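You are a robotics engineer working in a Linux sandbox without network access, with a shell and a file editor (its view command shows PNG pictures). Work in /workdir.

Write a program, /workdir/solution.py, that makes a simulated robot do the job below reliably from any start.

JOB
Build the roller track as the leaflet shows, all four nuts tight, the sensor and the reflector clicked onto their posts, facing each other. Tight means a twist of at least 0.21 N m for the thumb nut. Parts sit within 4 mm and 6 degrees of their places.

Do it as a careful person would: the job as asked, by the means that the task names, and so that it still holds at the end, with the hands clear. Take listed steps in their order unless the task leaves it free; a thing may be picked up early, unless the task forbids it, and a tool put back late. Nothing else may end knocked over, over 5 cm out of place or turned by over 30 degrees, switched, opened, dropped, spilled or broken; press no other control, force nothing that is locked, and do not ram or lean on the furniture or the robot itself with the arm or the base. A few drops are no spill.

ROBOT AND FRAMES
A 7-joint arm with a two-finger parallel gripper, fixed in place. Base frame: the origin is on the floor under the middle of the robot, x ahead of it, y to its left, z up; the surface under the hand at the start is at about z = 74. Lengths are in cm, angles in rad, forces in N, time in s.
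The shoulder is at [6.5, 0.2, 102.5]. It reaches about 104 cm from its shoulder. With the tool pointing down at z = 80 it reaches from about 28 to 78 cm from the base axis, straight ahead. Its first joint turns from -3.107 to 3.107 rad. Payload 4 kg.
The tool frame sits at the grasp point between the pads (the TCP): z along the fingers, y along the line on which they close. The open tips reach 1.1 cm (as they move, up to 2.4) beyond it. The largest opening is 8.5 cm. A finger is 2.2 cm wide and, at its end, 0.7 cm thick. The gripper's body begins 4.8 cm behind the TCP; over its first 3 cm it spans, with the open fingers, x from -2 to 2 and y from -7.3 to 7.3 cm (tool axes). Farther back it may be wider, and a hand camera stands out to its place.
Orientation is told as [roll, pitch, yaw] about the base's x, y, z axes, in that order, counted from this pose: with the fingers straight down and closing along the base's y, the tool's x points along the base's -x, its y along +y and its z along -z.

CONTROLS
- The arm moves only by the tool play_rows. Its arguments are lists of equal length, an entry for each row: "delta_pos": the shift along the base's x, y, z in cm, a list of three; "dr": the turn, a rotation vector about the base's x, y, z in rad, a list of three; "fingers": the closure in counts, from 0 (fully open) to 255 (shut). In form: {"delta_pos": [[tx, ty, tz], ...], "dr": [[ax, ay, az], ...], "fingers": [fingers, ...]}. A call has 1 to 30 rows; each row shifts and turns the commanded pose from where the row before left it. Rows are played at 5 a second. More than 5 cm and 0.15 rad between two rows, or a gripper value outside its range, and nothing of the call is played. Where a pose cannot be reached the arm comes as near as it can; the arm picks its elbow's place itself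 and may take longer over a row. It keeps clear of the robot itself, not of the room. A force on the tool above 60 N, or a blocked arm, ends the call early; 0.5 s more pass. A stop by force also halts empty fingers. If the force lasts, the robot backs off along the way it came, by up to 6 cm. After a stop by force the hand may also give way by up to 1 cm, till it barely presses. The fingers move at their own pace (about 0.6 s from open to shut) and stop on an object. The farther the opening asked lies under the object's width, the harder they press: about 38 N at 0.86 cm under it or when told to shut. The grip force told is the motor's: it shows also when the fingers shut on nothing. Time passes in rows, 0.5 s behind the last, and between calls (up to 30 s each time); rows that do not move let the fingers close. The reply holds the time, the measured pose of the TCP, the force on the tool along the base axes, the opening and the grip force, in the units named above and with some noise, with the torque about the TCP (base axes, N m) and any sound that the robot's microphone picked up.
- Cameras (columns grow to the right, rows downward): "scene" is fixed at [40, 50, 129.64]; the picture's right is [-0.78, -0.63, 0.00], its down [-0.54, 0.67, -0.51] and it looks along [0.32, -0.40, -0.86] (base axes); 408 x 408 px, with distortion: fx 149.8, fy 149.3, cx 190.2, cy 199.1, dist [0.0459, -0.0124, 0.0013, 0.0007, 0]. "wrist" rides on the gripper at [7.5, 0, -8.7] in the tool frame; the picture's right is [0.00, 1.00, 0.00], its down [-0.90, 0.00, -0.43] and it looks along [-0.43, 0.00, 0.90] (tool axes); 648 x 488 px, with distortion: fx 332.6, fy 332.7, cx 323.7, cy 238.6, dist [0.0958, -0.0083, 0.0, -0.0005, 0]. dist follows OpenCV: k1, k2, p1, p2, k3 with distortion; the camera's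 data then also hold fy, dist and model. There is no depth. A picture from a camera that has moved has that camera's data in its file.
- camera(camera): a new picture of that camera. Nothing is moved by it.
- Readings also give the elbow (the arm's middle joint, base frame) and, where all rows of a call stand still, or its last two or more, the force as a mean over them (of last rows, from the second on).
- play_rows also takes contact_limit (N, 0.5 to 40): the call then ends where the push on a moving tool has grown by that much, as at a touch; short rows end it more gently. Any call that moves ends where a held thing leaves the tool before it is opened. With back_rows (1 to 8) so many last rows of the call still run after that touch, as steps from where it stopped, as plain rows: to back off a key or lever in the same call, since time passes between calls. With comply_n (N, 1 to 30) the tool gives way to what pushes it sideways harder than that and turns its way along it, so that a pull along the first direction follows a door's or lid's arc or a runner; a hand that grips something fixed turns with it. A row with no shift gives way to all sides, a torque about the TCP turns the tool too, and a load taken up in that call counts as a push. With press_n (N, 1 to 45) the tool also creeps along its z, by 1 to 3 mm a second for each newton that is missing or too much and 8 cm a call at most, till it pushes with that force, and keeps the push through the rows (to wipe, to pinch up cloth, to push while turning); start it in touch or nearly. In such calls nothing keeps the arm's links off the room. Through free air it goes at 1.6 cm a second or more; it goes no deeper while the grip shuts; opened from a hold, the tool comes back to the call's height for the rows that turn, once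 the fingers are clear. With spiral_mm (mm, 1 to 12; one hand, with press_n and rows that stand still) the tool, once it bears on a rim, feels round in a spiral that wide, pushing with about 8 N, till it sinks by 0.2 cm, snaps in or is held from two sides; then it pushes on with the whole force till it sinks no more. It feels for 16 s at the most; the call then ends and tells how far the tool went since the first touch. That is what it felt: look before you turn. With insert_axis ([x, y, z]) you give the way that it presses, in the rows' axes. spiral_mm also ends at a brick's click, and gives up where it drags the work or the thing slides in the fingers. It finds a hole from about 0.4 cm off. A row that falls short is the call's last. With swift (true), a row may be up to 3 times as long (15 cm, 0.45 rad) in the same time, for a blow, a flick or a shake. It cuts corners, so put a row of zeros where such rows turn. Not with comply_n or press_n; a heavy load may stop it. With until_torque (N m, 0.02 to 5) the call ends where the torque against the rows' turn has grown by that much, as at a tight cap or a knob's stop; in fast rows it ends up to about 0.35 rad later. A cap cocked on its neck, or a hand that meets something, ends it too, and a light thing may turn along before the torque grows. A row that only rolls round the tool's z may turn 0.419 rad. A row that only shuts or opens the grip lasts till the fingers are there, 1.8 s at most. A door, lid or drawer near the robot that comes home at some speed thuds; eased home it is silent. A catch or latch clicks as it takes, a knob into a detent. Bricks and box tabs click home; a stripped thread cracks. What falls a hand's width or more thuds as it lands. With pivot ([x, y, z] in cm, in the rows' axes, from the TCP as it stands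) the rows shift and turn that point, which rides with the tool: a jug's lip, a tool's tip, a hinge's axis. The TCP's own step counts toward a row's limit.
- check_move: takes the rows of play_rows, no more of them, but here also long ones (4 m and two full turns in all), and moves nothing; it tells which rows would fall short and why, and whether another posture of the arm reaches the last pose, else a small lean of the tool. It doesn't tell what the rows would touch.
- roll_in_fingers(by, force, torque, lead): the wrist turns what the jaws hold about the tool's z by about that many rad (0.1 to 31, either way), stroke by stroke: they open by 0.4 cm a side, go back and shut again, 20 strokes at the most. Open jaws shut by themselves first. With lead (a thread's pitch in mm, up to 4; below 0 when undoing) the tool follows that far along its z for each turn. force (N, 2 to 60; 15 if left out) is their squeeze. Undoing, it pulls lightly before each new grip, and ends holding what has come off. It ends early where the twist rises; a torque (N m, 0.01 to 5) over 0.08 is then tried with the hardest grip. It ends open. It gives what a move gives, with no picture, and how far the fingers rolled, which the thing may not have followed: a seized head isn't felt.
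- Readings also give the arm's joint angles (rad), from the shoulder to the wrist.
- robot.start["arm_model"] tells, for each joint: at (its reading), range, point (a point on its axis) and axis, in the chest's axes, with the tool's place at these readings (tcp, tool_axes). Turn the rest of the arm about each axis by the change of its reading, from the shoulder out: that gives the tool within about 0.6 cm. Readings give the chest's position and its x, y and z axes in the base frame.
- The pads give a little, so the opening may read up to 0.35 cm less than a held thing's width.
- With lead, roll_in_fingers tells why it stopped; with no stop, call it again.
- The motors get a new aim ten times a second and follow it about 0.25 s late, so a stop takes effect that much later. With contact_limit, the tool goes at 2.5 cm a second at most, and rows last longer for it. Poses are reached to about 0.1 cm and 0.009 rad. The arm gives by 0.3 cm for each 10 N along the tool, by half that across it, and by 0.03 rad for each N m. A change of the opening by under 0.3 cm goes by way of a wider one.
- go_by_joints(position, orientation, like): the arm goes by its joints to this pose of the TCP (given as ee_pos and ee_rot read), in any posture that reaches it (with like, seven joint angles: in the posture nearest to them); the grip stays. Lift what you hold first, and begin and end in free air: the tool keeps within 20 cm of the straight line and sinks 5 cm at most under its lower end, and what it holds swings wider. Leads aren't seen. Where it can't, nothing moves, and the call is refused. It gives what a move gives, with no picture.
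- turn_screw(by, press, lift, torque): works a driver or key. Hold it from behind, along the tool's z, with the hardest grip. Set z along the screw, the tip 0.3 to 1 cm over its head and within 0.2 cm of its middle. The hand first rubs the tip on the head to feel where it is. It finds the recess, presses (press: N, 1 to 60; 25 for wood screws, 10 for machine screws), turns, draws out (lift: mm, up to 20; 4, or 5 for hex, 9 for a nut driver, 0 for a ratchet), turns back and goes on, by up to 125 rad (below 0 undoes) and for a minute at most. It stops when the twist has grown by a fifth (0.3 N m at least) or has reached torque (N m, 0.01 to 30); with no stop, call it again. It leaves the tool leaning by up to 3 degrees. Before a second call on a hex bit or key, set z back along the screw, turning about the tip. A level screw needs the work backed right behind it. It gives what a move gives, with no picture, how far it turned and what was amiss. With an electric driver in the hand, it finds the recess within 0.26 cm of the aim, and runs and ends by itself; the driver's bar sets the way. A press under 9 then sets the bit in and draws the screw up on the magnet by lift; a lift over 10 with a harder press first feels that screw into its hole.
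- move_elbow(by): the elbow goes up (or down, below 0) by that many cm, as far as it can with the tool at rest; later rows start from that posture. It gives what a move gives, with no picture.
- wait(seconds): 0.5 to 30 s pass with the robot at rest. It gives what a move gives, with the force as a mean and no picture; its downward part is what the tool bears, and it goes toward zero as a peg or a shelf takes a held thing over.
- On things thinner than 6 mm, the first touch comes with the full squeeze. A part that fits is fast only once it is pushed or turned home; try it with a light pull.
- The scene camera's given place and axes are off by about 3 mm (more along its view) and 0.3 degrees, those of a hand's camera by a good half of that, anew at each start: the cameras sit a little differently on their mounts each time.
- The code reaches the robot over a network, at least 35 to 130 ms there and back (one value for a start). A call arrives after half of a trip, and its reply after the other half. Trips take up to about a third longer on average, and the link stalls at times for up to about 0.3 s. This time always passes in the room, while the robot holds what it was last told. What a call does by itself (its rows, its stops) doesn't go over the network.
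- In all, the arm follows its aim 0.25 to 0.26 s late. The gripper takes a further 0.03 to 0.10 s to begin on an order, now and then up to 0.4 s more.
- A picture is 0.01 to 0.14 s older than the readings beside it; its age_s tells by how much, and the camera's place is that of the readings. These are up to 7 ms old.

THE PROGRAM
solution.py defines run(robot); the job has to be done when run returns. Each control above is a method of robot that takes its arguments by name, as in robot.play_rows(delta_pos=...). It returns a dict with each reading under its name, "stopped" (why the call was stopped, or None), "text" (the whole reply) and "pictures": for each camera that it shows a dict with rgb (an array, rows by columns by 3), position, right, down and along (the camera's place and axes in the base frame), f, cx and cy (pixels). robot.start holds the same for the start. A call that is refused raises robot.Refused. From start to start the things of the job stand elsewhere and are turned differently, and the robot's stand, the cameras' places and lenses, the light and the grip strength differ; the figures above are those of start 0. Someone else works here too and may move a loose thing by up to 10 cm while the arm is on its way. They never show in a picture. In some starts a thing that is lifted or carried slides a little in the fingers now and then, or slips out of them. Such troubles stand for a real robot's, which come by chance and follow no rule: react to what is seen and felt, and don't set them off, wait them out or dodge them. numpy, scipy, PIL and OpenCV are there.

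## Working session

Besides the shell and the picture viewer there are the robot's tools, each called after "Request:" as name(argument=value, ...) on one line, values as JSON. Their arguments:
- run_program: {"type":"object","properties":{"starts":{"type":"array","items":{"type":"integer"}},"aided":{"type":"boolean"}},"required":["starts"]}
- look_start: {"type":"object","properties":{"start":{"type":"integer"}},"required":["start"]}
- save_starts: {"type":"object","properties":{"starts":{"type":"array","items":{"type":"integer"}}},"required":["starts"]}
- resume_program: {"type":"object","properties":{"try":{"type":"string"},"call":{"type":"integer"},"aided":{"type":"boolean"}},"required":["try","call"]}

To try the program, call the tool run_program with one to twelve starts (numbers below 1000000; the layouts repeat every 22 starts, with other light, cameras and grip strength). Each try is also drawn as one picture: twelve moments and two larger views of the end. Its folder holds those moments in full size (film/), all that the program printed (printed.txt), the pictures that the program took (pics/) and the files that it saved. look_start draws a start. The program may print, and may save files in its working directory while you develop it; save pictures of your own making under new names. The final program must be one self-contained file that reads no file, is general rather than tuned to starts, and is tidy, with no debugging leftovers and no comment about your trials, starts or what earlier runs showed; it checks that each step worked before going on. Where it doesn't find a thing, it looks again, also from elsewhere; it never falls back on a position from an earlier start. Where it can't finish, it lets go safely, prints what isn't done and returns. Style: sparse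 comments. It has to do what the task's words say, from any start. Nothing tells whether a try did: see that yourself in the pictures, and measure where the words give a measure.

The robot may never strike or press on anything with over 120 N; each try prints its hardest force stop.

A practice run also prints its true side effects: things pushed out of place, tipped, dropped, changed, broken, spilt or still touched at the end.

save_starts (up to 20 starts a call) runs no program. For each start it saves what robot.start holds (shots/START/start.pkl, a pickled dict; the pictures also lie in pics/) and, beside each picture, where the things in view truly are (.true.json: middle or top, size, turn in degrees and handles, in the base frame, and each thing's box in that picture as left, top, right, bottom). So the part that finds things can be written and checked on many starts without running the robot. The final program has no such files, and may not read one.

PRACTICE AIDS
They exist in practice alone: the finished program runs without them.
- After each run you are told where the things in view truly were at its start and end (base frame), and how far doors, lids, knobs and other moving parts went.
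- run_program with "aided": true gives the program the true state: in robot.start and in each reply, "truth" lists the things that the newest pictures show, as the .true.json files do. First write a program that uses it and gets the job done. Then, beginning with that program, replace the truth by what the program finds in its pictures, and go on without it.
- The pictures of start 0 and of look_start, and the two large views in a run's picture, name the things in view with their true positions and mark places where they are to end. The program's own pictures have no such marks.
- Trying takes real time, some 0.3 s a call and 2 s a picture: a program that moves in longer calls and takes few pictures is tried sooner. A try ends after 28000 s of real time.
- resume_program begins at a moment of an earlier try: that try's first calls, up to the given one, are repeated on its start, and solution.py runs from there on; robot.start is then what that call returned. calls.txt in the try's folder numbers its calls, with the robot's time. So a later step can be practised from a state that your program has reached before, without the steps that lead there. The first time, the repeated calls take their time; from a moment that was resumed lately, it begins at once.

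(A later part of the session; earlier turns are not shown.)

```bash
cd /workdir; ls; wc -l src/*.py
```

```text
pics
runs
shots
solution.py
src
start0
tools
view
  184 src/a_geometry.py
   89 src/b_parts.py
  368 src/c_vision.py
  187 src/d_arm.py
  188 src/e_planner.py
  310 src/f_bench.py
  199 src/g_job.py
 1525 total
```

```bash
cd /workdir; cat src/f_bench.py
```

```text
# ---------------------------------------------------------------- finding and moving things

class Bench:
    """What is known of the things on the bench, and the ways to look at them and to move them."""

    def __init__(self, robot):
        self.robot, self.arm = robot, Arm(robot)
        self.lens = Lens(inv(self.arm.tool) @ camera_pose(robot.start['pictures']['wrist']))
        self.table = Tabletop(74.0)
        self.frame, self.frame_in_doubt, self.built = None, False, []
        self.stand, self.rack, self.loose, self.snags = [], [], [], []
        self.held = self.grasp = self.home = None
        self.survey_variants = itertools.cycle(((0, 0), (0.25, 4), (-0.25, 8)))

    def fixed(self):
        if self.frame is None:
            return []
        return [self.frame] + self.stand + [Thing(place.shape, self.frame.pose @ place.pose) for place in self.built]

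    def others(self, thing=None):
        return self.fixed() + [other for other in self.loose if other is not thing]

    def relief(self, without=None):
        return Relief(self.others(without) + self.rack + self.snags, self.table.height)

    def look(self):
        return Picture(self.robot.camera(camera='wrist')['pictures']['wrist'], self.lens, self.arm.width)

    def travel(self, goal, opening=None):
        arm = self.arm
        points = list(hand_points(round(max(arm.width, opening or 0), 1)))
        if self.held:
            points.append(apply(self.held.pose, self.held.shape.edges[::5, :3]))
        if opening:
            arm.fingers = finger_counts(opening)
        for _ in range(2):
            way = route(arm.tool, goal, np.vstack(points), self.relief())
            stopped = arm.follow(way)
            self.check_hold()
            if stopped:
                raise Mishap(f'the arm was stopped on its way: {stopped}')
            if arm.has_reached(way[-1]):
                return arm.mind_elbow()
            arm.rise(15)
            arm.take_posture()
        raise Mishap('the arm falls short of its goal')

    def look_from(self, pose):
        self.travel(pose, 8.5)
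        return self.look()

    # -- the scene as a whole

    def look_round(self, pose, height, aside):
        """Four pictures of the spot from all sides."""
        azimuth, radius = polar(pose)[:2]
        return [self.look_from(from_polar(azimuth, radius, self.table.height + height, spin=spin) @ shift(aside))
                for spin in (-2.3, -0.8, 0.8, 2.3)]

    def frame_views(self):
        return self.look_round(self.frame.pose, 23.5, 2)

    def fit_frame(self, pictures, way, **options):
        return fit(FRAME, self.frame.pose, pictures, (way, way, 0, 0, 0, way / 30), self.others()[1:], **options)

    def find_frame(self):
        """Finds the frame; the first time, also learns from it how the camera sits on the hand."""
        former = self.frame
        for height, azimuths in ((112, (0.5, 0, -0.5)), (112, (-0.9, -1.5)), (112, (0.9, 1.5)),
                                 (104, (1.2, 0.7, 0.25)), (104, (-0.25, -0.7, -1.2))):
            pictures = [self.look_from(from_polar(azimuth, 56, height, 0, -0.38)) for azimuth in azimuths]
            centre = from_polar(np.mean(azimuths), 56, height)[:3, 3]
            for found in detect(FRAME, 1, pictures, [], self.table, centre, 60):
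                self.frame = Thing(FRAME, shift(z=self.table.height - found.place[2]) @ found.pose)
                error = (former is None) * np.array([0.15, 0.15, 0.15, 0.003, 0.003, 0.003])
                self.frame = self.fit_frame(pictures + self.frame_views(), 0.3, mount_spread=error)
                if self.frame.quality > 0.45:
                    self.lens.margin = 7
                    return
                self.frame = former
                if former is None:
                    self.lens.mount = np.eye(4)
        raise Mishap('the frame was not found')

    def measure_frame(self):
        """Measures the frame anew, and searches for it if it has gone. Returns the pictures."""
        pictures = self.frame_views()
        found = self.fit_frame(pictures, 0.5)
        if found.quality > NO_FIT:
            self.frame = found
        else:
            self.find_frame()
            pictures = self.frame_views()
        self.frame_in_doubt = False
        return pictures

    def check_frame(self, picture):
        still, moved = self.fit_frame([picture], 0.05), self.fit_frame([picture], 0.5)
        if moved.quality > still.quality + 0.08 and norm(moved.pose - still.pose) > 0.2:
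            self.measure_frame()

    def survey(self):
        """Looks over the whole bench and finds all parts that are not built in yet."""
        aside, lower = next(self.survey_variants)
        azimuth, asides = polar(self.frame.pose)[0] + aside, np.array((0.9, 0.3, -0.3, -0.9))
        views = [from_polar(azimuth + aside, 48, 110 - lower) for aside in asides]
        views += [from_polar(azimuth - aside, 65, 113 - lower, 0, -0.44) for aside in asides]
        self.take_stock([self.look_from(view) for view in views])

    def take_stock(self, pictures):
        table, centre, self.loose = self.table, self.frame.place, []
        self.stand = self.stand or detect_stand(pictures, self.fixed(), table, centre)
        table.trace(pictures, self.fixed())
        for shape in (RAIL, STOP, STEEL, BRAKE, SENSOR, REFLECTOR, NUT):
            count = sum(place.shape is shape and place not in self.built for place in PLACES)
            if count:
                self.loose += detect(shape, count, pictures, self.others(), table, centre, 70)
        self.rack = self.rack or detect_rack(pictures, self.others(), table)
        table.note_bare(pictures, self.others())

    # -- single things

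    def replace(self, thing, found):
        self.loose = [found if other is thing else other for other in self.loose if found or other is not thing]
        return found

    def inspect(self, thing, grasp):
        """Measures the thing from close by. If it has moved, notes where to and returns None."""
        shape, others = thing.shape, self.others(thing)
        guesses = self.table.guesses(shape, thing.pose)
        if shape in self.table.upset:
            pictures = self.look_round(thing.pose, 14, 4)
            found, picture = refit(shape, guesses, pictures, others), pictures[-1]
        else:
            picture = self.look_from(thing.pose @ grasp.pick @ shift(z=-11 - 0.5 * shape.corners[:, 0].max()))
            found = refit(shape, [thing.pose] if shape in ROLLERS else guesses, [picture], others, slack=0.6)
            found = cross_check(found, picture, others, self.table)
        if found.quality < 0.45:
            pictures = [self.look_from(view_over(thing.place, aside)) for aside in (7, -7)]
            nearby = detect(shape, 1, pictures, others, self.table, thing.place, 22)
            found = max([refit(shape, guesses, pictures, others)] + nearby, key=merit)
        if found.quality < GOOD_FIT or norm(found.place - thing.place) > 3:
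            self.replace(thing, found if found.quality >= GOOD_FIT else None)
            return None
        if shape in OPTICS and not has_fallen(found.pose):
            thing = self.replace(thing, found)
            found = self.find_window(found, picture)
        return self.replace(thing, found)

    def find_window(self, thing, picture):
        """Tells the front of the sensor or reflector from its back."""
        views = np.array([thing.pose @ turn(z=yaw + aside) @ turn(y=lean) @ DOWN @ shift(z=-13)
                          for yaw in (pi / 2, -pi / 2) for aside in (0, 0.6, -0.6) for lean in (0.3, 0.1)])
        views = pulled_into_reach(views)
        for view in views[np.argsort(strain(views))]:
            side = facing(thing, picture)
            if side:
                pose = thing.pose @ turn(z=pi * (side < 0))
                return refit(thing.shape, [pose], [picture], self.others(thing), slack=0.3)
            picture = self.look_from(view)
        raise Mishap(f'the front of the {thing.shape.name} cannot be seen')

    def pick(self, thing, grasp):
        arm, shape = self.arm, thing.shape
        tips = apply(thing.pose @ grasp.pick, tip_corners(grasp.opening))
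        over = shift(z=apply(thing.pose, shape.corners)[:, 2].max() + 1.0 - tips[:, 2].min())
        self.travel(over @ thing.pose @ grasp.pick, grasp.opening)
        picture, others = self.look(), self.others(thing)
        found = fit(shape, thing.pose, [picture], 0.3 * shape.leeway(thing.pose), others)
        found = cross_check(found, picture, others, self.table)
        if found.quality > POOR_FIT:
            self.replace(thing, found)
        if found.quality <= POOR_FIT or norm(found.place - thing.place) > 0.8:
            raise Mishap(f'the {shape.name} is not where it was')
        thing = found
        goal = thing.pose @ grasp.pick
        arm.settle(pulled_into_reach((over @ goal)[None])[0], tolerance=0.12)
        if not arm.feel(goal, step=0.3):
            arm.settle(goal, tolerance=0.1)
        elif arm.tool[2, 3] - goal[2, 3] < 0.5:
            arm.open_to(grasp.width + 0.3)
            arm.feel(goal)
        else:
            self.note_snag(grasp.opening)
            raise Mishap(f'something is in the way of the fingers at the {shape.name}')
        arm.open_to(0)
        if not -0.45 < arm.width - grasp.width < 0.7:
            if arm.width > grasp.width:
                self.note_snag(arm.width, 0.5)
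            arm.open_to(grasp.opening)
            raise Mishap(f'the fingers missed the {shape.name}')
        miss = (inv(arm.tool) @ goal)[:3, 3]
        self.held, self.grasp, self.home = Thing(shape, shift(miss[0], 0, miss[2]) @ inv(grasp.hold)), grasp, thing
        self.replace(thing, None)
        arm.rise(3, 1.5)
        self.check_hold()

    def note_snag(self, opening, over=0.0):
        self.snags += [Thing(SNAG, shift(*tip + over * Z)) for tip in apply(self.arm.tool, tip_corners(opening))]

    def check_hold(self):
        if self.held and self.arm.width < self.grasp.width - 1:
            shape, self.held = self.held.shape, None
            self.loose.append(self.home)
            raise Mishap(f'the {shape.name} slipped out of the fingers')

    def gauge(self):
        """Measures how the part sits in the fingers. Returns the picture."""
        picture, held = self.look(), self.held
        closing = abs(held.pose[1, :3])
        spread = np.r_[0.5 - 0.42 * closing, 0.01 + 0.06 * closing]
        found = fit(held.shape, picture.tool @ held.pose, [picture], spread)
        if found.quality > 0.3:
            pose = inv(picture.tool) @ found.pose
            moved, sight = pose[:3, 3] - held.place, held.place - self.lens.on_tool[:3, 3]
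            depth = sight * (moved @ sight) / (sight @ sight)
            if held.shape in SMALL_PARTS and norm(moved - depth) < 0.18 and norm(depth) < 0.55:
                pose[:3, 3] -= depth  # the grip tells a small part's distance better than the picture
            self.held = Thing(held.shape, pose, found.quality)
        return picture

    def holding_at(self, pose, lift=0.0):
        """The tool pose that holds the part this far over that pose."""
        pose = shift(z=lift) @ pose
        return leaned_into_reach(pose @ inv(self.held.pose), pose[:3, 3])

    def release(self):
        self.held = None
        self.arm.open_to(self.grasp.width + RELEASE)

    def let_go(self):
        self.release()
        self.arm.rise(4, 1)

    def put_down(self, pose):
        shape = self.held.shape
        self.travel(self.holding_at(pose, 2.5))
        self.gauge()
        self.arm.move(self.holding_at(pose, 1.2))
        self.arm.feel(self.holding_at(pose, -0.8), 3)
        self.loose.append(Thing(shape, pose))
        self.let_go()

    def resting_poses(self, thing, goal, stance):
        """Free poses on the bench within easy reach, the handiest first."""
        shape, relief = thing.shape, self.relief(thing)
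        bare = self.table.bare
        spots = bare[(bare[:, :2] % 2 == 0).all(axis=1) & (norm(bare - self.frame.place, axis=1) < 58)]
        radii = norm(spots[:, :2] - SHOULDER[:2], axis=1)
        turns = np.arange(-6, 6) * pi / 6 if shape is not NUT or has_fallen(stance) else [0]
        spots, turns = np.repeat(spots[(radii > 36) & (radii < 68)], len(turns), axis=0), np.array(turns)
        turns = np.resize(turns, len(spots))
        yaws = turns + np.arctan2(spots[:, 1], spots[:, 0] - SHOULDER[0]) + heading(goal[:2, 0]) - polar(goal)[0]
        poses = posed(spots, Rotation.from_rotvec(np.outer(yaws, Z)))
        half = abs(apply(stance, shape.corners)).max(axis=0) + 1.5
        outline = spread_over(poses, filled(half * [(1, 1, 0), (1, -1, 0), (-1, -1, 0), (-1, 1, 0)], 9))
        free = relief.clearance(outline, 2.0) > 0
        free[free] = KDTree(bare).query(outline[free])[0].max(axis=1) < 0.8
        order = np.argsort(norm(spots - thing.place, axis=1) + 6 * abs(turns))
        chosen = []
        for pose in poses[order[free[order]]]:
            if all(norm(pose[:3, 3] - other[:3, 3]) > 5 or pose[:3, 0] @ other[:3, 0] < 0.8 for other in chosen):
                chosen.append(pose)
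                yield pose @ shape.resting(stance)

    def plan(self, thing, goals):
        return best_mounting(thing, goals, self.relief(thing))

    def restage(self, thing, goals):
        """Lays the thing down where it can be gripped for mounting or, if it has fallen over, for standing it up."""
        shape, relief = thing.shape, self.relief(thing)
        options = grasps(thing, False, relief)
        for stance in (shift(), *shape.falls) if has_fallen(thing.pose) else [shift()]:
            for pose in itertools.islice(self.resting_poses(thing, goals[0], stance), 40 if options else 0):
                first, laid = best_transfer(options, alike(shape, pose), relief), Thing(shape, pose)
                if first and (can_stand_up(laid, relief) if has_fallen(pose) else best_mounting(laid, goals, relief)):
                    self.pick(thing, first[1])
                    return self.put_down(first[2])
        self.snags = []
        raise Mishap(f'no way was found to grip the {thing.shape.name}')

    def choose(self, shape, goals):
        """The handiest loose thing of this shape, with a grasp that fits it."""
        choices = []
        for thing in self.loose:
            if thing.shape is shape:
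                cost, grasp, _ = self.plan(thing, goals) or (None, None, None)
                if grasp is None:
                    grasp = (grasps(thing, False, self.relief(thing)) + [Grasp(20, DOWN, DOWN, 0, 0)])[0]
                    cost = 20 + grasp.cost
                choices.append((cost, thing, grasp))
        if not choices:
            raise Mishap(f'no {shape.name} is in sight')
        return min(choices, key=lambda choice: choice[0])[1:]

    def fetch(self, place):
        """Takes up a part for this place. Returns its pose there, in frame axes."""
        if not any(thing.shape is place.shape for thing in self.loose):
            self.survey()
        goals = seatings(place.shape, self.frame.pose @ place.pose)
        for _ in range(4):
            thing = self.inspect(*self.choose(place.shape, goals))
            plan = thing and self.plan(thing, goals)
            if plan:
                self.pick(thing, plan[1])
                return inv(self.frame.pose) @ plan[2]
            if thing:
                self.restage(thing, goals)
        raise Mishap(f'no {place.shape.name} could be gripped for mounting')
```

```bash
cd /workdir; cat src/c_vision.py
```

```text
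# ---------------------------------------------------------------- pictures

def finger_reach(width):
    """How far the finger tips stand beyond the TCP at this opening."""
    return np.sqrt(5.715 ** 2 - (width / 2 - 0.5) ** 2) - 3.27


def gripper_pieces(width):
    """Corner points of the convex pieces of the gripper, in tool axes."""
    y, z = width / 2, finger_reach(width)
    outlines = ((1.1, ((y, z), (y + 0.75, z), (y + 0.75, z - 3.8), (y, z - 3.8))),
                (1.1, ((y + 0.5, z - 0.9), (y + 1.1, z - 1.3), (y + 1.7, z - 3.8), (y + 0.5, z - 3.8))),
                (1.9, ((y + 0.15, z - 4), (y + 1.5, z - 3.8), (y + 3.1, z - 4.7), (6.9, -7.5), (0.7, -8))),
                (3.7, ((0, -6.6), (4.3, -6.6), (4.3, -13), (0, -13))))
    return [np.array([(x, side * a, b) for x in (-half, half) for a, b in outline])
            for side in (-1, 1) for half, outline in outlines]


def camera_pose(data):
    u, _, v = np.linalg.svd(np.c_[data['right'], data['down'], data['along']])
    pose = shift(*data['position'])
    pose[:3, :3] = u @ v
    return pose


class Lens:
    """What holds for all pictures of the hand camera: its place on the tool, the error of that, and the bench's hue."""

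    def __init__(self, on_tool):
        self.on_tool, self.mount = on_tool, np.eye(4)
        self.margin = 31
        self.bench_hue = None


Edges = namedtuple('Edges', 'pixels normal colour rim group mirroring jacobian')
Edges.__doc__ = 'mirroring: for how many pixels inward the surface may show the colours round about.'


class Picture:
    def __init__(self, data, lens, width):
        self.lens, self.told_pose = lens, camera_pose(data)
        self.tool = self.told_pose @ inv(lens.on_tool)
        self.focal = np.array([data['f'], data.get('fy', data['f'])])
        self.middle = np.array([data['cx'], data['cy']])
        self.distortion = data.get('dist', np.zeros(5))
        self.rgb = cv2.GaussianBlur(np.asarray(data['rgb'], np.float32), (0, 0), 0.7)
        self.size = np.array(self.rgb.shape[1::-1])
        self.free = self.unmasked([apply(self.tool, piece) for piece in gripper_pieces(width)], lens.margin)
        self.tints = self.classify()

    @property
    def pose(self):
        return self.told_pose @ self.lens.mount

    def classify(self):
        """Share of each colour class in each pixel, judged against the bench."""
        logs = np.log(self.rgb + 6)
        red, blue, light = logs[..., 0] - logs[..., 1], logs[..., 2] - logs[..., 1], logs.mean(axis=2)
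        if self.lens.bench_hue is None:
            warm = self.free & (red - blue > 0.25) & (blue > -0.6) & (red < 0.5)
            self.lens.bench_hue = np.median(red[warm]), np.median(blue[warm])
        red, blue = red - self.lens.bench_hue[0], blue - self.lens.bench_hue[1]
        bench = self.free & (np.hypot(red, blue) < 0.08)
        light = light - np.percentile(light[bench if bench.mean() > 0.02 else self.free], 60)
        cool = (blue - red) / 2
        grey = ramp(cool, 0.08, 0.15) * ramp(cool, 0.36, 0.29)
        tints = (grey * ramp(light, -0.8, -0.3),
                 ramp(cool, 0.04, 0.14) * ramp(cool, 0.42, 0.34) * ramp(light, -0.1, -0.5),
                 ramp(cool, 0.28, 0.35) * ramp(blue, 0.1, 0.2),
                 ramp(blue, -0.15, -0.45) * ramp(abs(red + 0.05), 0.45, 0.3),
                 ramp(red, 0.15, 0.4),
                 ramp(red, -0.25, -0.45) * ramp(blue, 0.15, 0),
                 ramp(np.hypot(red, blue), 0.18, 0.1) * ramp(light, -1.3, -0.9))
        return (255 * np.array(tints)).astype(np.uint8)

    def project(self, points):
        q = apply(inv(self.pose), points)
        x, y = np.moveaxis(np.clip(q[..., :2] / np.maximum(q[..., 2:], 0.05), -1.6, 1.6), -1, 0)
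        k1, k2, p1, p2, k3 = self.distortion
        r = x * x + y * y
        gain = 1 + r * (k1 + r * (k2 + r * k3))
        bent = x * gain + 2 * p1 * x * y + p2 * (r + 2 * x * x), y * gain + p1 * (r + 2 * y * y) + 2 * p2 * x * y
        return np.stack(bent, axis=-1) * self.focal + self.middle

    def unmasked(self, pieces, margin):
        """The pixels that none of these convex pieces covers."""
        mask = np.zeros(self.size[::-1], np.uint8)
        for corners in pieces:
            pairs = np.array(list(itertools.combinations(corners[::1 + len(corners) // 20], 2)))
            dense = np.concatenate([pairs[:, 0] + s * (pairs[:, 1] - pairs[:, 0]) for s in (0, 0.3, 0.7, 1)])
            cv2.fillConvexPoly(mask, cv2.convexHull(np.int32(self.project(dense).round())), 1)
        mask[[0, -1]] = mask[:, [0, -1]] = 1
        return cv2.dilate(mask, np.ones((margin, margin), np.uint8)) == 0

    def indices(self, pixels):
        return np.moveaxis(np.clip(pixels + 0.5, 0, self.size - 1).astype(int), -1, 0)[::-1]

    def at(self, image, pixels):
        return image[(..., *self.indices(pixels))]

    def edge_samples(self, shape, pose, others):
        """Where the shape's edges fall, and how they move with its pose and with the camera's mount."""
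        camera = self.pose
        eye = camera[:3, 3]
        outline = shape.outline(apply(inv(pose), eye))
        points = apply(pose, outline[0])
        pixels = self.project(points)
        keep = self.at(self.free, pixels)
        for other in others:
            back = inv(other.pose)
            keep[keep] = ~other.shape.hides(apply(back, points[keep]), apply(back, eye))
        points, pixels, local, tangent, outward, colour, rim, group = (a[keep] for a in (points, pixels, *outline))
        slopes = np.stack([(self.project(points + 0.01 * axis) - pixels) / 0.01 for axis in pose[:3, :3].T], axis=2)
        normal = np.einsum('nij,nj->ni', slopes, tangent)[:, ::-1] * (1, -1)
        normal /= norm(normal, axis=1)[:, None]
        normal *= np.where(np.einsum('ni,nij,nj->n', normal, slopes, outward) < 0, -1, 1)[:, None]
        pull = np.einsum('ni,nij->nj', normal, slopes)
        push = -pull @ pose[:3, :3].T @ camera[:3, :3]
        jacobian = np.c_[pull, np.cross(local, pull), push, np.cross(apply(inv(camera), points), push)]
        mirroring = (shape is STEEL) * (group < 4) * 0.5 * norm(pull, axis=1)
        return Edges(pixels, normal, colour, rim, group, mirroring, jacobian)

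    def edge_scores(self, edges, span):
        """Along each normal, in half pixels: how well an edge there suits the colour, and its exact offset."""
        offsets = np.arange(-2 * span - 6, 2 * span + 7) / 2
        spots = (edges.pixels[:, None] + offsets[:, None] * edges.normal[:, None]).astype(np.float32)
        rgb = cv2.remap(self.rgb, spots, None, cv2.INTER_CUBIC, borderMode=cv2.BORDER_REPLICATE)
        slope = norm(rgb[:, 7:-3] - rgb[:, 3:-7], axis=2)
        before, slope, after = slope[:, :-2], slope[:, 1:-1], slope[:, 2:]
        peak = (slope > before) & (slope >= after) & self.at(self.free, spots[:, 6:-6])
        exact = offsets[6:-6] + 0.25 * (before - after) / np.minimum(before - 2 * slope + after, -1e-3)
        tint, deep = (self.tints[(edges.colour[:, None], *self.indices(some))] / 255
                      for some in (spots, spots - (edges.mirroring[:, None] * edges.normal)[:, None]))
        inner = np.max([tint[:, :-12], tint[:, 3:-9], deep[:, 3:-9]], axis=0)
        outer = np.minimum(tint[:, 12:], tint[:, 9:-3])
        suits = np.where(edges.rim[:, None], (0.25 + 0.75 * inner) * (1 - 0.6 * outer), 0.1 + 0.25 * (inner + outer))
        contrast = ramp((slope - 3) / (rgb[:, 6:-6].mean(axis=2) + 30), 0, 0.2)
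        return peak * contrast * suits, exact


def fit(shape, pose, pictures, spread, others=(), mount_spread=(0,) * 6):
    """Moves the shape, within the spread along and about its own axes, until its edges lie on the pictures'."""
    spread = np.r_[spread, mount_spread]
    rng = np.random.default_rng(0)
    moved = np.zeros(12)
    for search in (1, 0.25, 0, 0):
        samples = [picture.edge_samples(shape, pose, others) for picture in pictures]
        edges = Edges(*map(np.concatenate, zip(*samples)))
        if len(edges.pixels) < 12:
            return Thing(shape, pose, 0.0)
        jacobian = edges.jacobian * spread
        span = int(np.clip(2 * search * np.percentile(norm(jacobian, axis=1), 95), 3, 45))
        scores, exact = map(np.vstack, zip(*[picture.edge_scores(sample, span)
                                             for picture, sample in zip(pictures, samples) if len(sample.pixels)]))
        step = coarse_step(scores, jacobian, moved, search, rng) if search else np.zeros(12)
        for width in (1.5, 1.0, 0.7, 0.7):
            misses = exact - (jacobian @ step)[:, None]
            weights = scores / (1 + (misses / width) ** 2) ** 2
            best = np.arange(len(scores)), weights.argmax(axis=1)
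            weighted = jacobian.T * weights[best] * 0.5
            step += np.linalg.solve(weighted @ jacobian + np.eye(12), weighted @ misses[best] - moved - step)
        moved += step
        pose = pose @ nudge((step * spread)[:6])
        pictures[0].lens.mount = pictures[0].lens.mount @ nudge((step * spread)[6:])
    found = (scores * ramp(abs(misses), 2, 1)).max(axis=1)
    weights = np.where(edges.rim, 1, 0.3) / np.sqrt(np.bincount(edges.group)[edges.group])
    return Thing(shape, pose, float(found @ weights / weights.sum()))


def coarse_step(scores, jacobian, moved, search, rng):
    """Cross-entropy search for the step that brings most edge points onto good edges."""
    chosen = slice(None, None, 1 + len(scores) // 500)
    scores, jacobian = scores[chosen].astype(np.float32), jacobian[chosen]
    middle, rows = scores.shape[1] // 2, np.arange(len(scores))
    steps = search * rng.standard_normal((500, 12))
    for share in (0.12, 0.08, 0.05, 0.03, 0.02):
        blur = max(2.0, share * middle)
        soft = cv2.GaussianBlur(scores, (2 * int(3 * blur) + 1, 1), blur, borderType=cv2.BORDER_CONSTANT)
        soft = np.minimum(soft * blur * 2.5, cv2.dilate(scores, np.ones((1, 2 * int(3 * blur) + 1))))
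        columns = np.clip(middle + 0.5 + 2 * steps @ jacobian.T, 0, 2 * middle).astype(int)
        merit = soft[rows, columns].mean(axis=1) - 0.002 * ((steps + moved) ** 2).sum(axis=1)
        elite = steps[np.argsort(-merit)[:30]]
        mixes = rng.integers(0, 30, (2, 270))
        steps = np.vstack([elite, elite[mixes[0] // 2] + 0.5 * rng.standard_normal((270, 1)) * (
            elite[mixes[1]] - elite[mixes[0]]) + 0.3 * elite.std(axis=0) * rng.standard_normal((270, 12))])
        sweeps = np.linspace(-2, 2, 41)[:, None, None] * search * np.eye(12)[:6]
        steps = np.vstack([steps, (elite[0] + sweeps).reshape(-1, 12)])
    return elite[0]


class Tabletop:
    """The bench top: its height, its outline and bare spots once seen, and the kinds that may lie upset on it."""

    def __init__(self, height):
        self.height, self.sides, self.bare = height, np.array([[0.0, 0.0, -999.0]]), None
        self.upset = set()

    def guesses(self, shape, pose):
        """The poses in which a thing may rest about here."""
        base = shift(*pose[:2, 3], self.height) @ turn(z=heading(pose[:, 0]))
        falls = [shape.resting(fall) for fall in shape.falls if shape in self.upset]
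        return ([base @ shift(z=shape.rest) @ guess for guess in shape.guesses]
                + [base @ turn(z=k * pi / 4) @ fall for fall in falls for k in range(8)])

    def grid(self, centre, radius, cell, over=0.0):
        steps = np.arange(-radius, radius + cell, cell)
        return np.stack(np.broadcast_arrays(centre[0] + steps, centre[1] + steps[:, None], self.height + over), axis=2)

    def depth(self, points):
        """How far inside the outline the points lie."""
        return -(points[..., :2] @ self.sides[:, :2].T + self.sides[:, 2]).max(axis=-1)

    def trace(self, pictures, known):
        grid = self.grid((0, 0), 130, 1)
        (bare,), _ = top_view(pictures, known, (BENCH,), grid)
        mask = cv2.morphologyEx(np.uint8(bare > 0.6), cv2.MORPH_OPEN, np.ones((3, 3)))
        _, patches, sizes, _ = cv2.connectedComponentsWithStats(mask)
        self.sides = ConvexHull(grid[patches == 1 + sizes[1:, cv2.CC_STAT_AREA].argmax(), :2]).equations

    def note_bare(self, pictures, known):
        """Keeps the points, 1 cm apart, at which there is only bench under the known things."""
        grid = self.grid((0, 0), 90, 1)
        (bare,), seen = top_view(pictures, known, (BENCH,), grid)
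        self.bare = grid[(self.depth(grid) > 2) & (cv2.blur(np.float32(bare + ~seen), (5, 5)) > 0.75)]


def top_view(pictures, known, colours, grid):
    """The share of each colour at the grid's points, averaged over the pictures that show them."""
    covers = [apply(thing.pose, solid.corners) for thing in known for solid in thing.shape.bulk]
    total, views = np.zeros(1), 0
    for picture in pictures:
        pixels = picture.project(grid)
        seen = picture.at(picture.free & picture.unmasked(covers, 3), pixels)
        total = total + seen * picture.at(np.array([cv2.blur(picture.tints[c], (3, 3)) for c in colours]), pixels)
        views = views + seen
    return np.float32(total / np.maximum(views, 1) / 255), views > 0


def candidates(shape, pictures, known, table, centre, radius):
    """Poses at which the shape's footprint best matches its colour, with bench round about."""
    cell = 0.5
    grid = table.grid(centre, radius, cell, shape.rest + shape.solids[0].centre[2])
    (colour, bare), seen = top_view(pictures, known, (shape.colour, BENCH), grid)
    seen &= table.depth(grid) > -0.3
    if shape is NUT or shape in table.upset:
        colour = seen * (1 - bare + colour) / 2
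    reach = int(norm(shape.corners[:, :2], axis=1).max() / cell) + 8
    offsets = np.arange(-reach, reach + 1) * cell
    plane = np.stack(np.broadcast_arrays(offsets, offsets[:, None], 0), axis=2)
    footprint = [solid for solid in shape.bulk if solid.colour == shape.colour][:None if shape is FRAME else 1]

    def mean(image, weights):
        return cv2.filter2D(np.float32(image), -1, weights / weights.sum(), borderType=cv2.BORDER_CONSTANT)

    best, best_yaw = np.zeros((2, *seen.shape))
    for yaw in np.linspace(0, pi, 1 if shape is NUT else 3 * reach // 2, endpoint=False):
        local = apply(turn(z=-yaw), plane)
        outside = np.min([(abs(local - s.centre) - s.half)[..., :2].max(axis=2) for s in footprint], axis=0)
        inner, ring = ramp(outside, 0.1, -0.4), ramp(outside, 0.3, 0.8) * ramp(outside, 1.8, 1.3)
        around = ramp(outside, 0.8, 1.3) * ramp(outside, 3.5, 3)
        response = mean(colour, inner) - mean(np.where(seen, colour, 0.4), ring)
        response *= ramp(mean(np.where(seen, bare, 0.6), around), 0.1, 0.45)
        best_yaw[response > best] = yaw
        best = np.maximum(best, response)
    best[~seen | (norm(grid[..., :2], axis=2) > 108)] = 0
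    while best.max() > 0.2:
        peak = np.unravel_index(best.argmax(), best.shape)
        pose = shift(*grid[peak]) @ turn(z=best_yaw[peak])
        yield pose
        half = abs(shape.corners).max(axis=0)
        best[(abs(apply(inv(pose), grid))[..., :2] < (0.8 * half[0] + 1, half[1] + 1)).all(axis=2)] = 0


def refit(shape, poses, pictures, others, slack=1.0):
    """The best fit of a resting thing near one of these poses."""
    best = max((fit(shape, pose, pictures, slack * shape.leeway(pose), others) for pose in poses), key=merit)
    if best.quality > 0.2:
        best = max(best, fit(shape, best.pose, pictures, slack * shape.leeway(best.pose), others), key=merit)
    return best


def cross_check(thing, picture, others, table):
    """Tries the poses that look much the same for a long part: further along its length, or along the line of sight."""
    shape, sight = thing.shape, thing.place - picture.pose[:3, 3]
    rivals = []
    if shape in ROLLERS:
        guesses = [shift(*sight[:2] * (guess[2, 3] - thing.place[2]) / sight[2]) @ guess
                   for guess in table.guesses(shape, thing.pose)]
        rivals.append(refit(shape, guesses, [picture], others, slack=0.6))
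    if shape not in SMALL_PARTS:
        rivals.append(refit(shape, [thing.pose @ shift(x) for x in range(-10, 11, 2) if x], [picture], others))
    return max([rival for rival in rivals if merit(rival) > merit(thing) + 0.08], key=merit, default=thing)


def detect(shape, count, pictures, known, table, centre, radius):
    found = []
    for pose in itertools.islice(candidates(shape, pictures, known, table, centre, radius), count + 4):
        thing = refit(shape, table.guesses(shape, pose), pictures, known)
        apart = all(other.distance(thing.place) > 0.5 for other in found + list(known))
        if thing.quality > GOOD_FIT and apart and table.depth(thing.place) > -0.3:
            found.append(thing)
    return sorted(found, key=merit, reverse=True)[:count]


def detect_stand(pictures, known, table, centre):
    """The stand on which the leaflet leans, in a list that is empty if it isn't seen."""
    for foot in itertools.islice(candidates(STAND, pictures, known, table, centre, 65), 6):
        foot[2, 3] = table.height + STAND.rest
        if foot[:2, 1] @ (foot[:2, 3] - centre[:2]) < 0:
            foot = foot @ turn(z=pi)
        leaflet = refit(LEAFLET, [foot @ shift(y=-9.5) @ turn(x=LEAFLET_LEAN)], pictures, known)
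        if leaflet.quality > 0.6:
            return [Thing(STAND, leaflet.pose @ turn(x=-LEAFLET_LEAN) @ shift(y=9.5))]
    return []


def detect_rack(pictures, known, table):
    """The rack, found from the rollers that lie level on it, in a list that is empty if there are none."""
    racked = [thing for thing in known if thing.shape in ROLLERS and thing.place[2] > table.height + 2]
    level = [thing for thing in racked if not leans(thing.pose)]
    if not level:
        return []
    middle = min(level, key=lambda thing: sum(abs(apply(inv(thing.pose), other.place)[0]) for other in level))
    base = shift(*middle.place[:2], table.height) @ turn(z=heading(middle.pose[:, 0]))
    combs = np.array([[(x, y, 1.2) for y in np.arange(-15.5, 16, 0.5)] for x in (-5, 5)])

    def doubt(pose):
        (bare,), _ = top_view(pictures, known, (BENCH,), apply(pose, combs))
        return bare.mean() + sum(abs(apply(inv(pose), thing.place)[1]) > 15 for thing in racked)

    return [Thing(RACK, min((base @ shift(y=seat) for seat in RACK_SEATS), key=doubt))]


def mottle(shape, pose, picture):
    """How much the colour varies within the faces and the marks of a box in this pose."""
    body, *marks = shape.solids
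    shown = body.normals @ apply(inv(pose), picture.pose[:3, 3]) > body.levels
    patches = [body.corners[face] for face in (body.corners @ body.normals.T > body.levels - 0.01).T[shown]]
    patches += [mark.corners for mark in marks if shown[np.argmax(body.normals @ mark.centre - body.levels)]]
    labels = np.zeros(picture.free.shape, np.uint8)
    for label, corners in enumerate(patches, 1):
        cv2.fillConvexPoly(labels, cv2.convexHull(np.int32(picture.project(apply(pose, corners)).round())), label)
    labels *= picture.free & (cv2.erode(labels, np.ones((5, 5))) > 0)
    return sum(np.log(np.maximum(picture.rgb[labels == label], 0) + 20).var(axis=0).sum() * (labels == label).sum()
               for label in np.unique(labels) if label)


def right_way_round(thing, pictures):
    """Of the four poses in which a box has the same outline, the one that best explains its colours."""
    poses = [thing.pose @ turn(*pi * axis) for axis in (0 * X, X, Y, Z)]
    pose = min(poses, key=lambda pose: sum(mottle(thing.shape, pose, picture) for picture in pictures))
    return Thing(thing.shape, pose, thing.quality)


def facing(thing, picture):
    """1 if the window of the sensor or reflector is where its pose puts it, -1 if opposite, 0 if neither side shows."""
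    window = next(solid for solid in thing.shape.solids if solid.mark)
    patch = window.centre + 0.6 * window.half * list(itertools.product(np.linspace(-1, 1, 7), [0], (-1, 0, 1)))
    for side, pose in ((1, thing.pose), (-1, thing.pose @ turn(z=pi))):
        eye = apply(inv(pose), picture.pose[:3, 3]) - window.centre
        pixels = picture.project(apply(pose, patch))
        pixels = pixels[picture.at(picture.free, pixels)]
        if eye[1] * np.sign(window.centre[1]) > 0.25 * norm(eye) and len(pixels) > 8:
            plain = picture.at(picture.tints[thing.shape.colour], pixels).mean() > 128
            return -side if plain else side
    return 0
```

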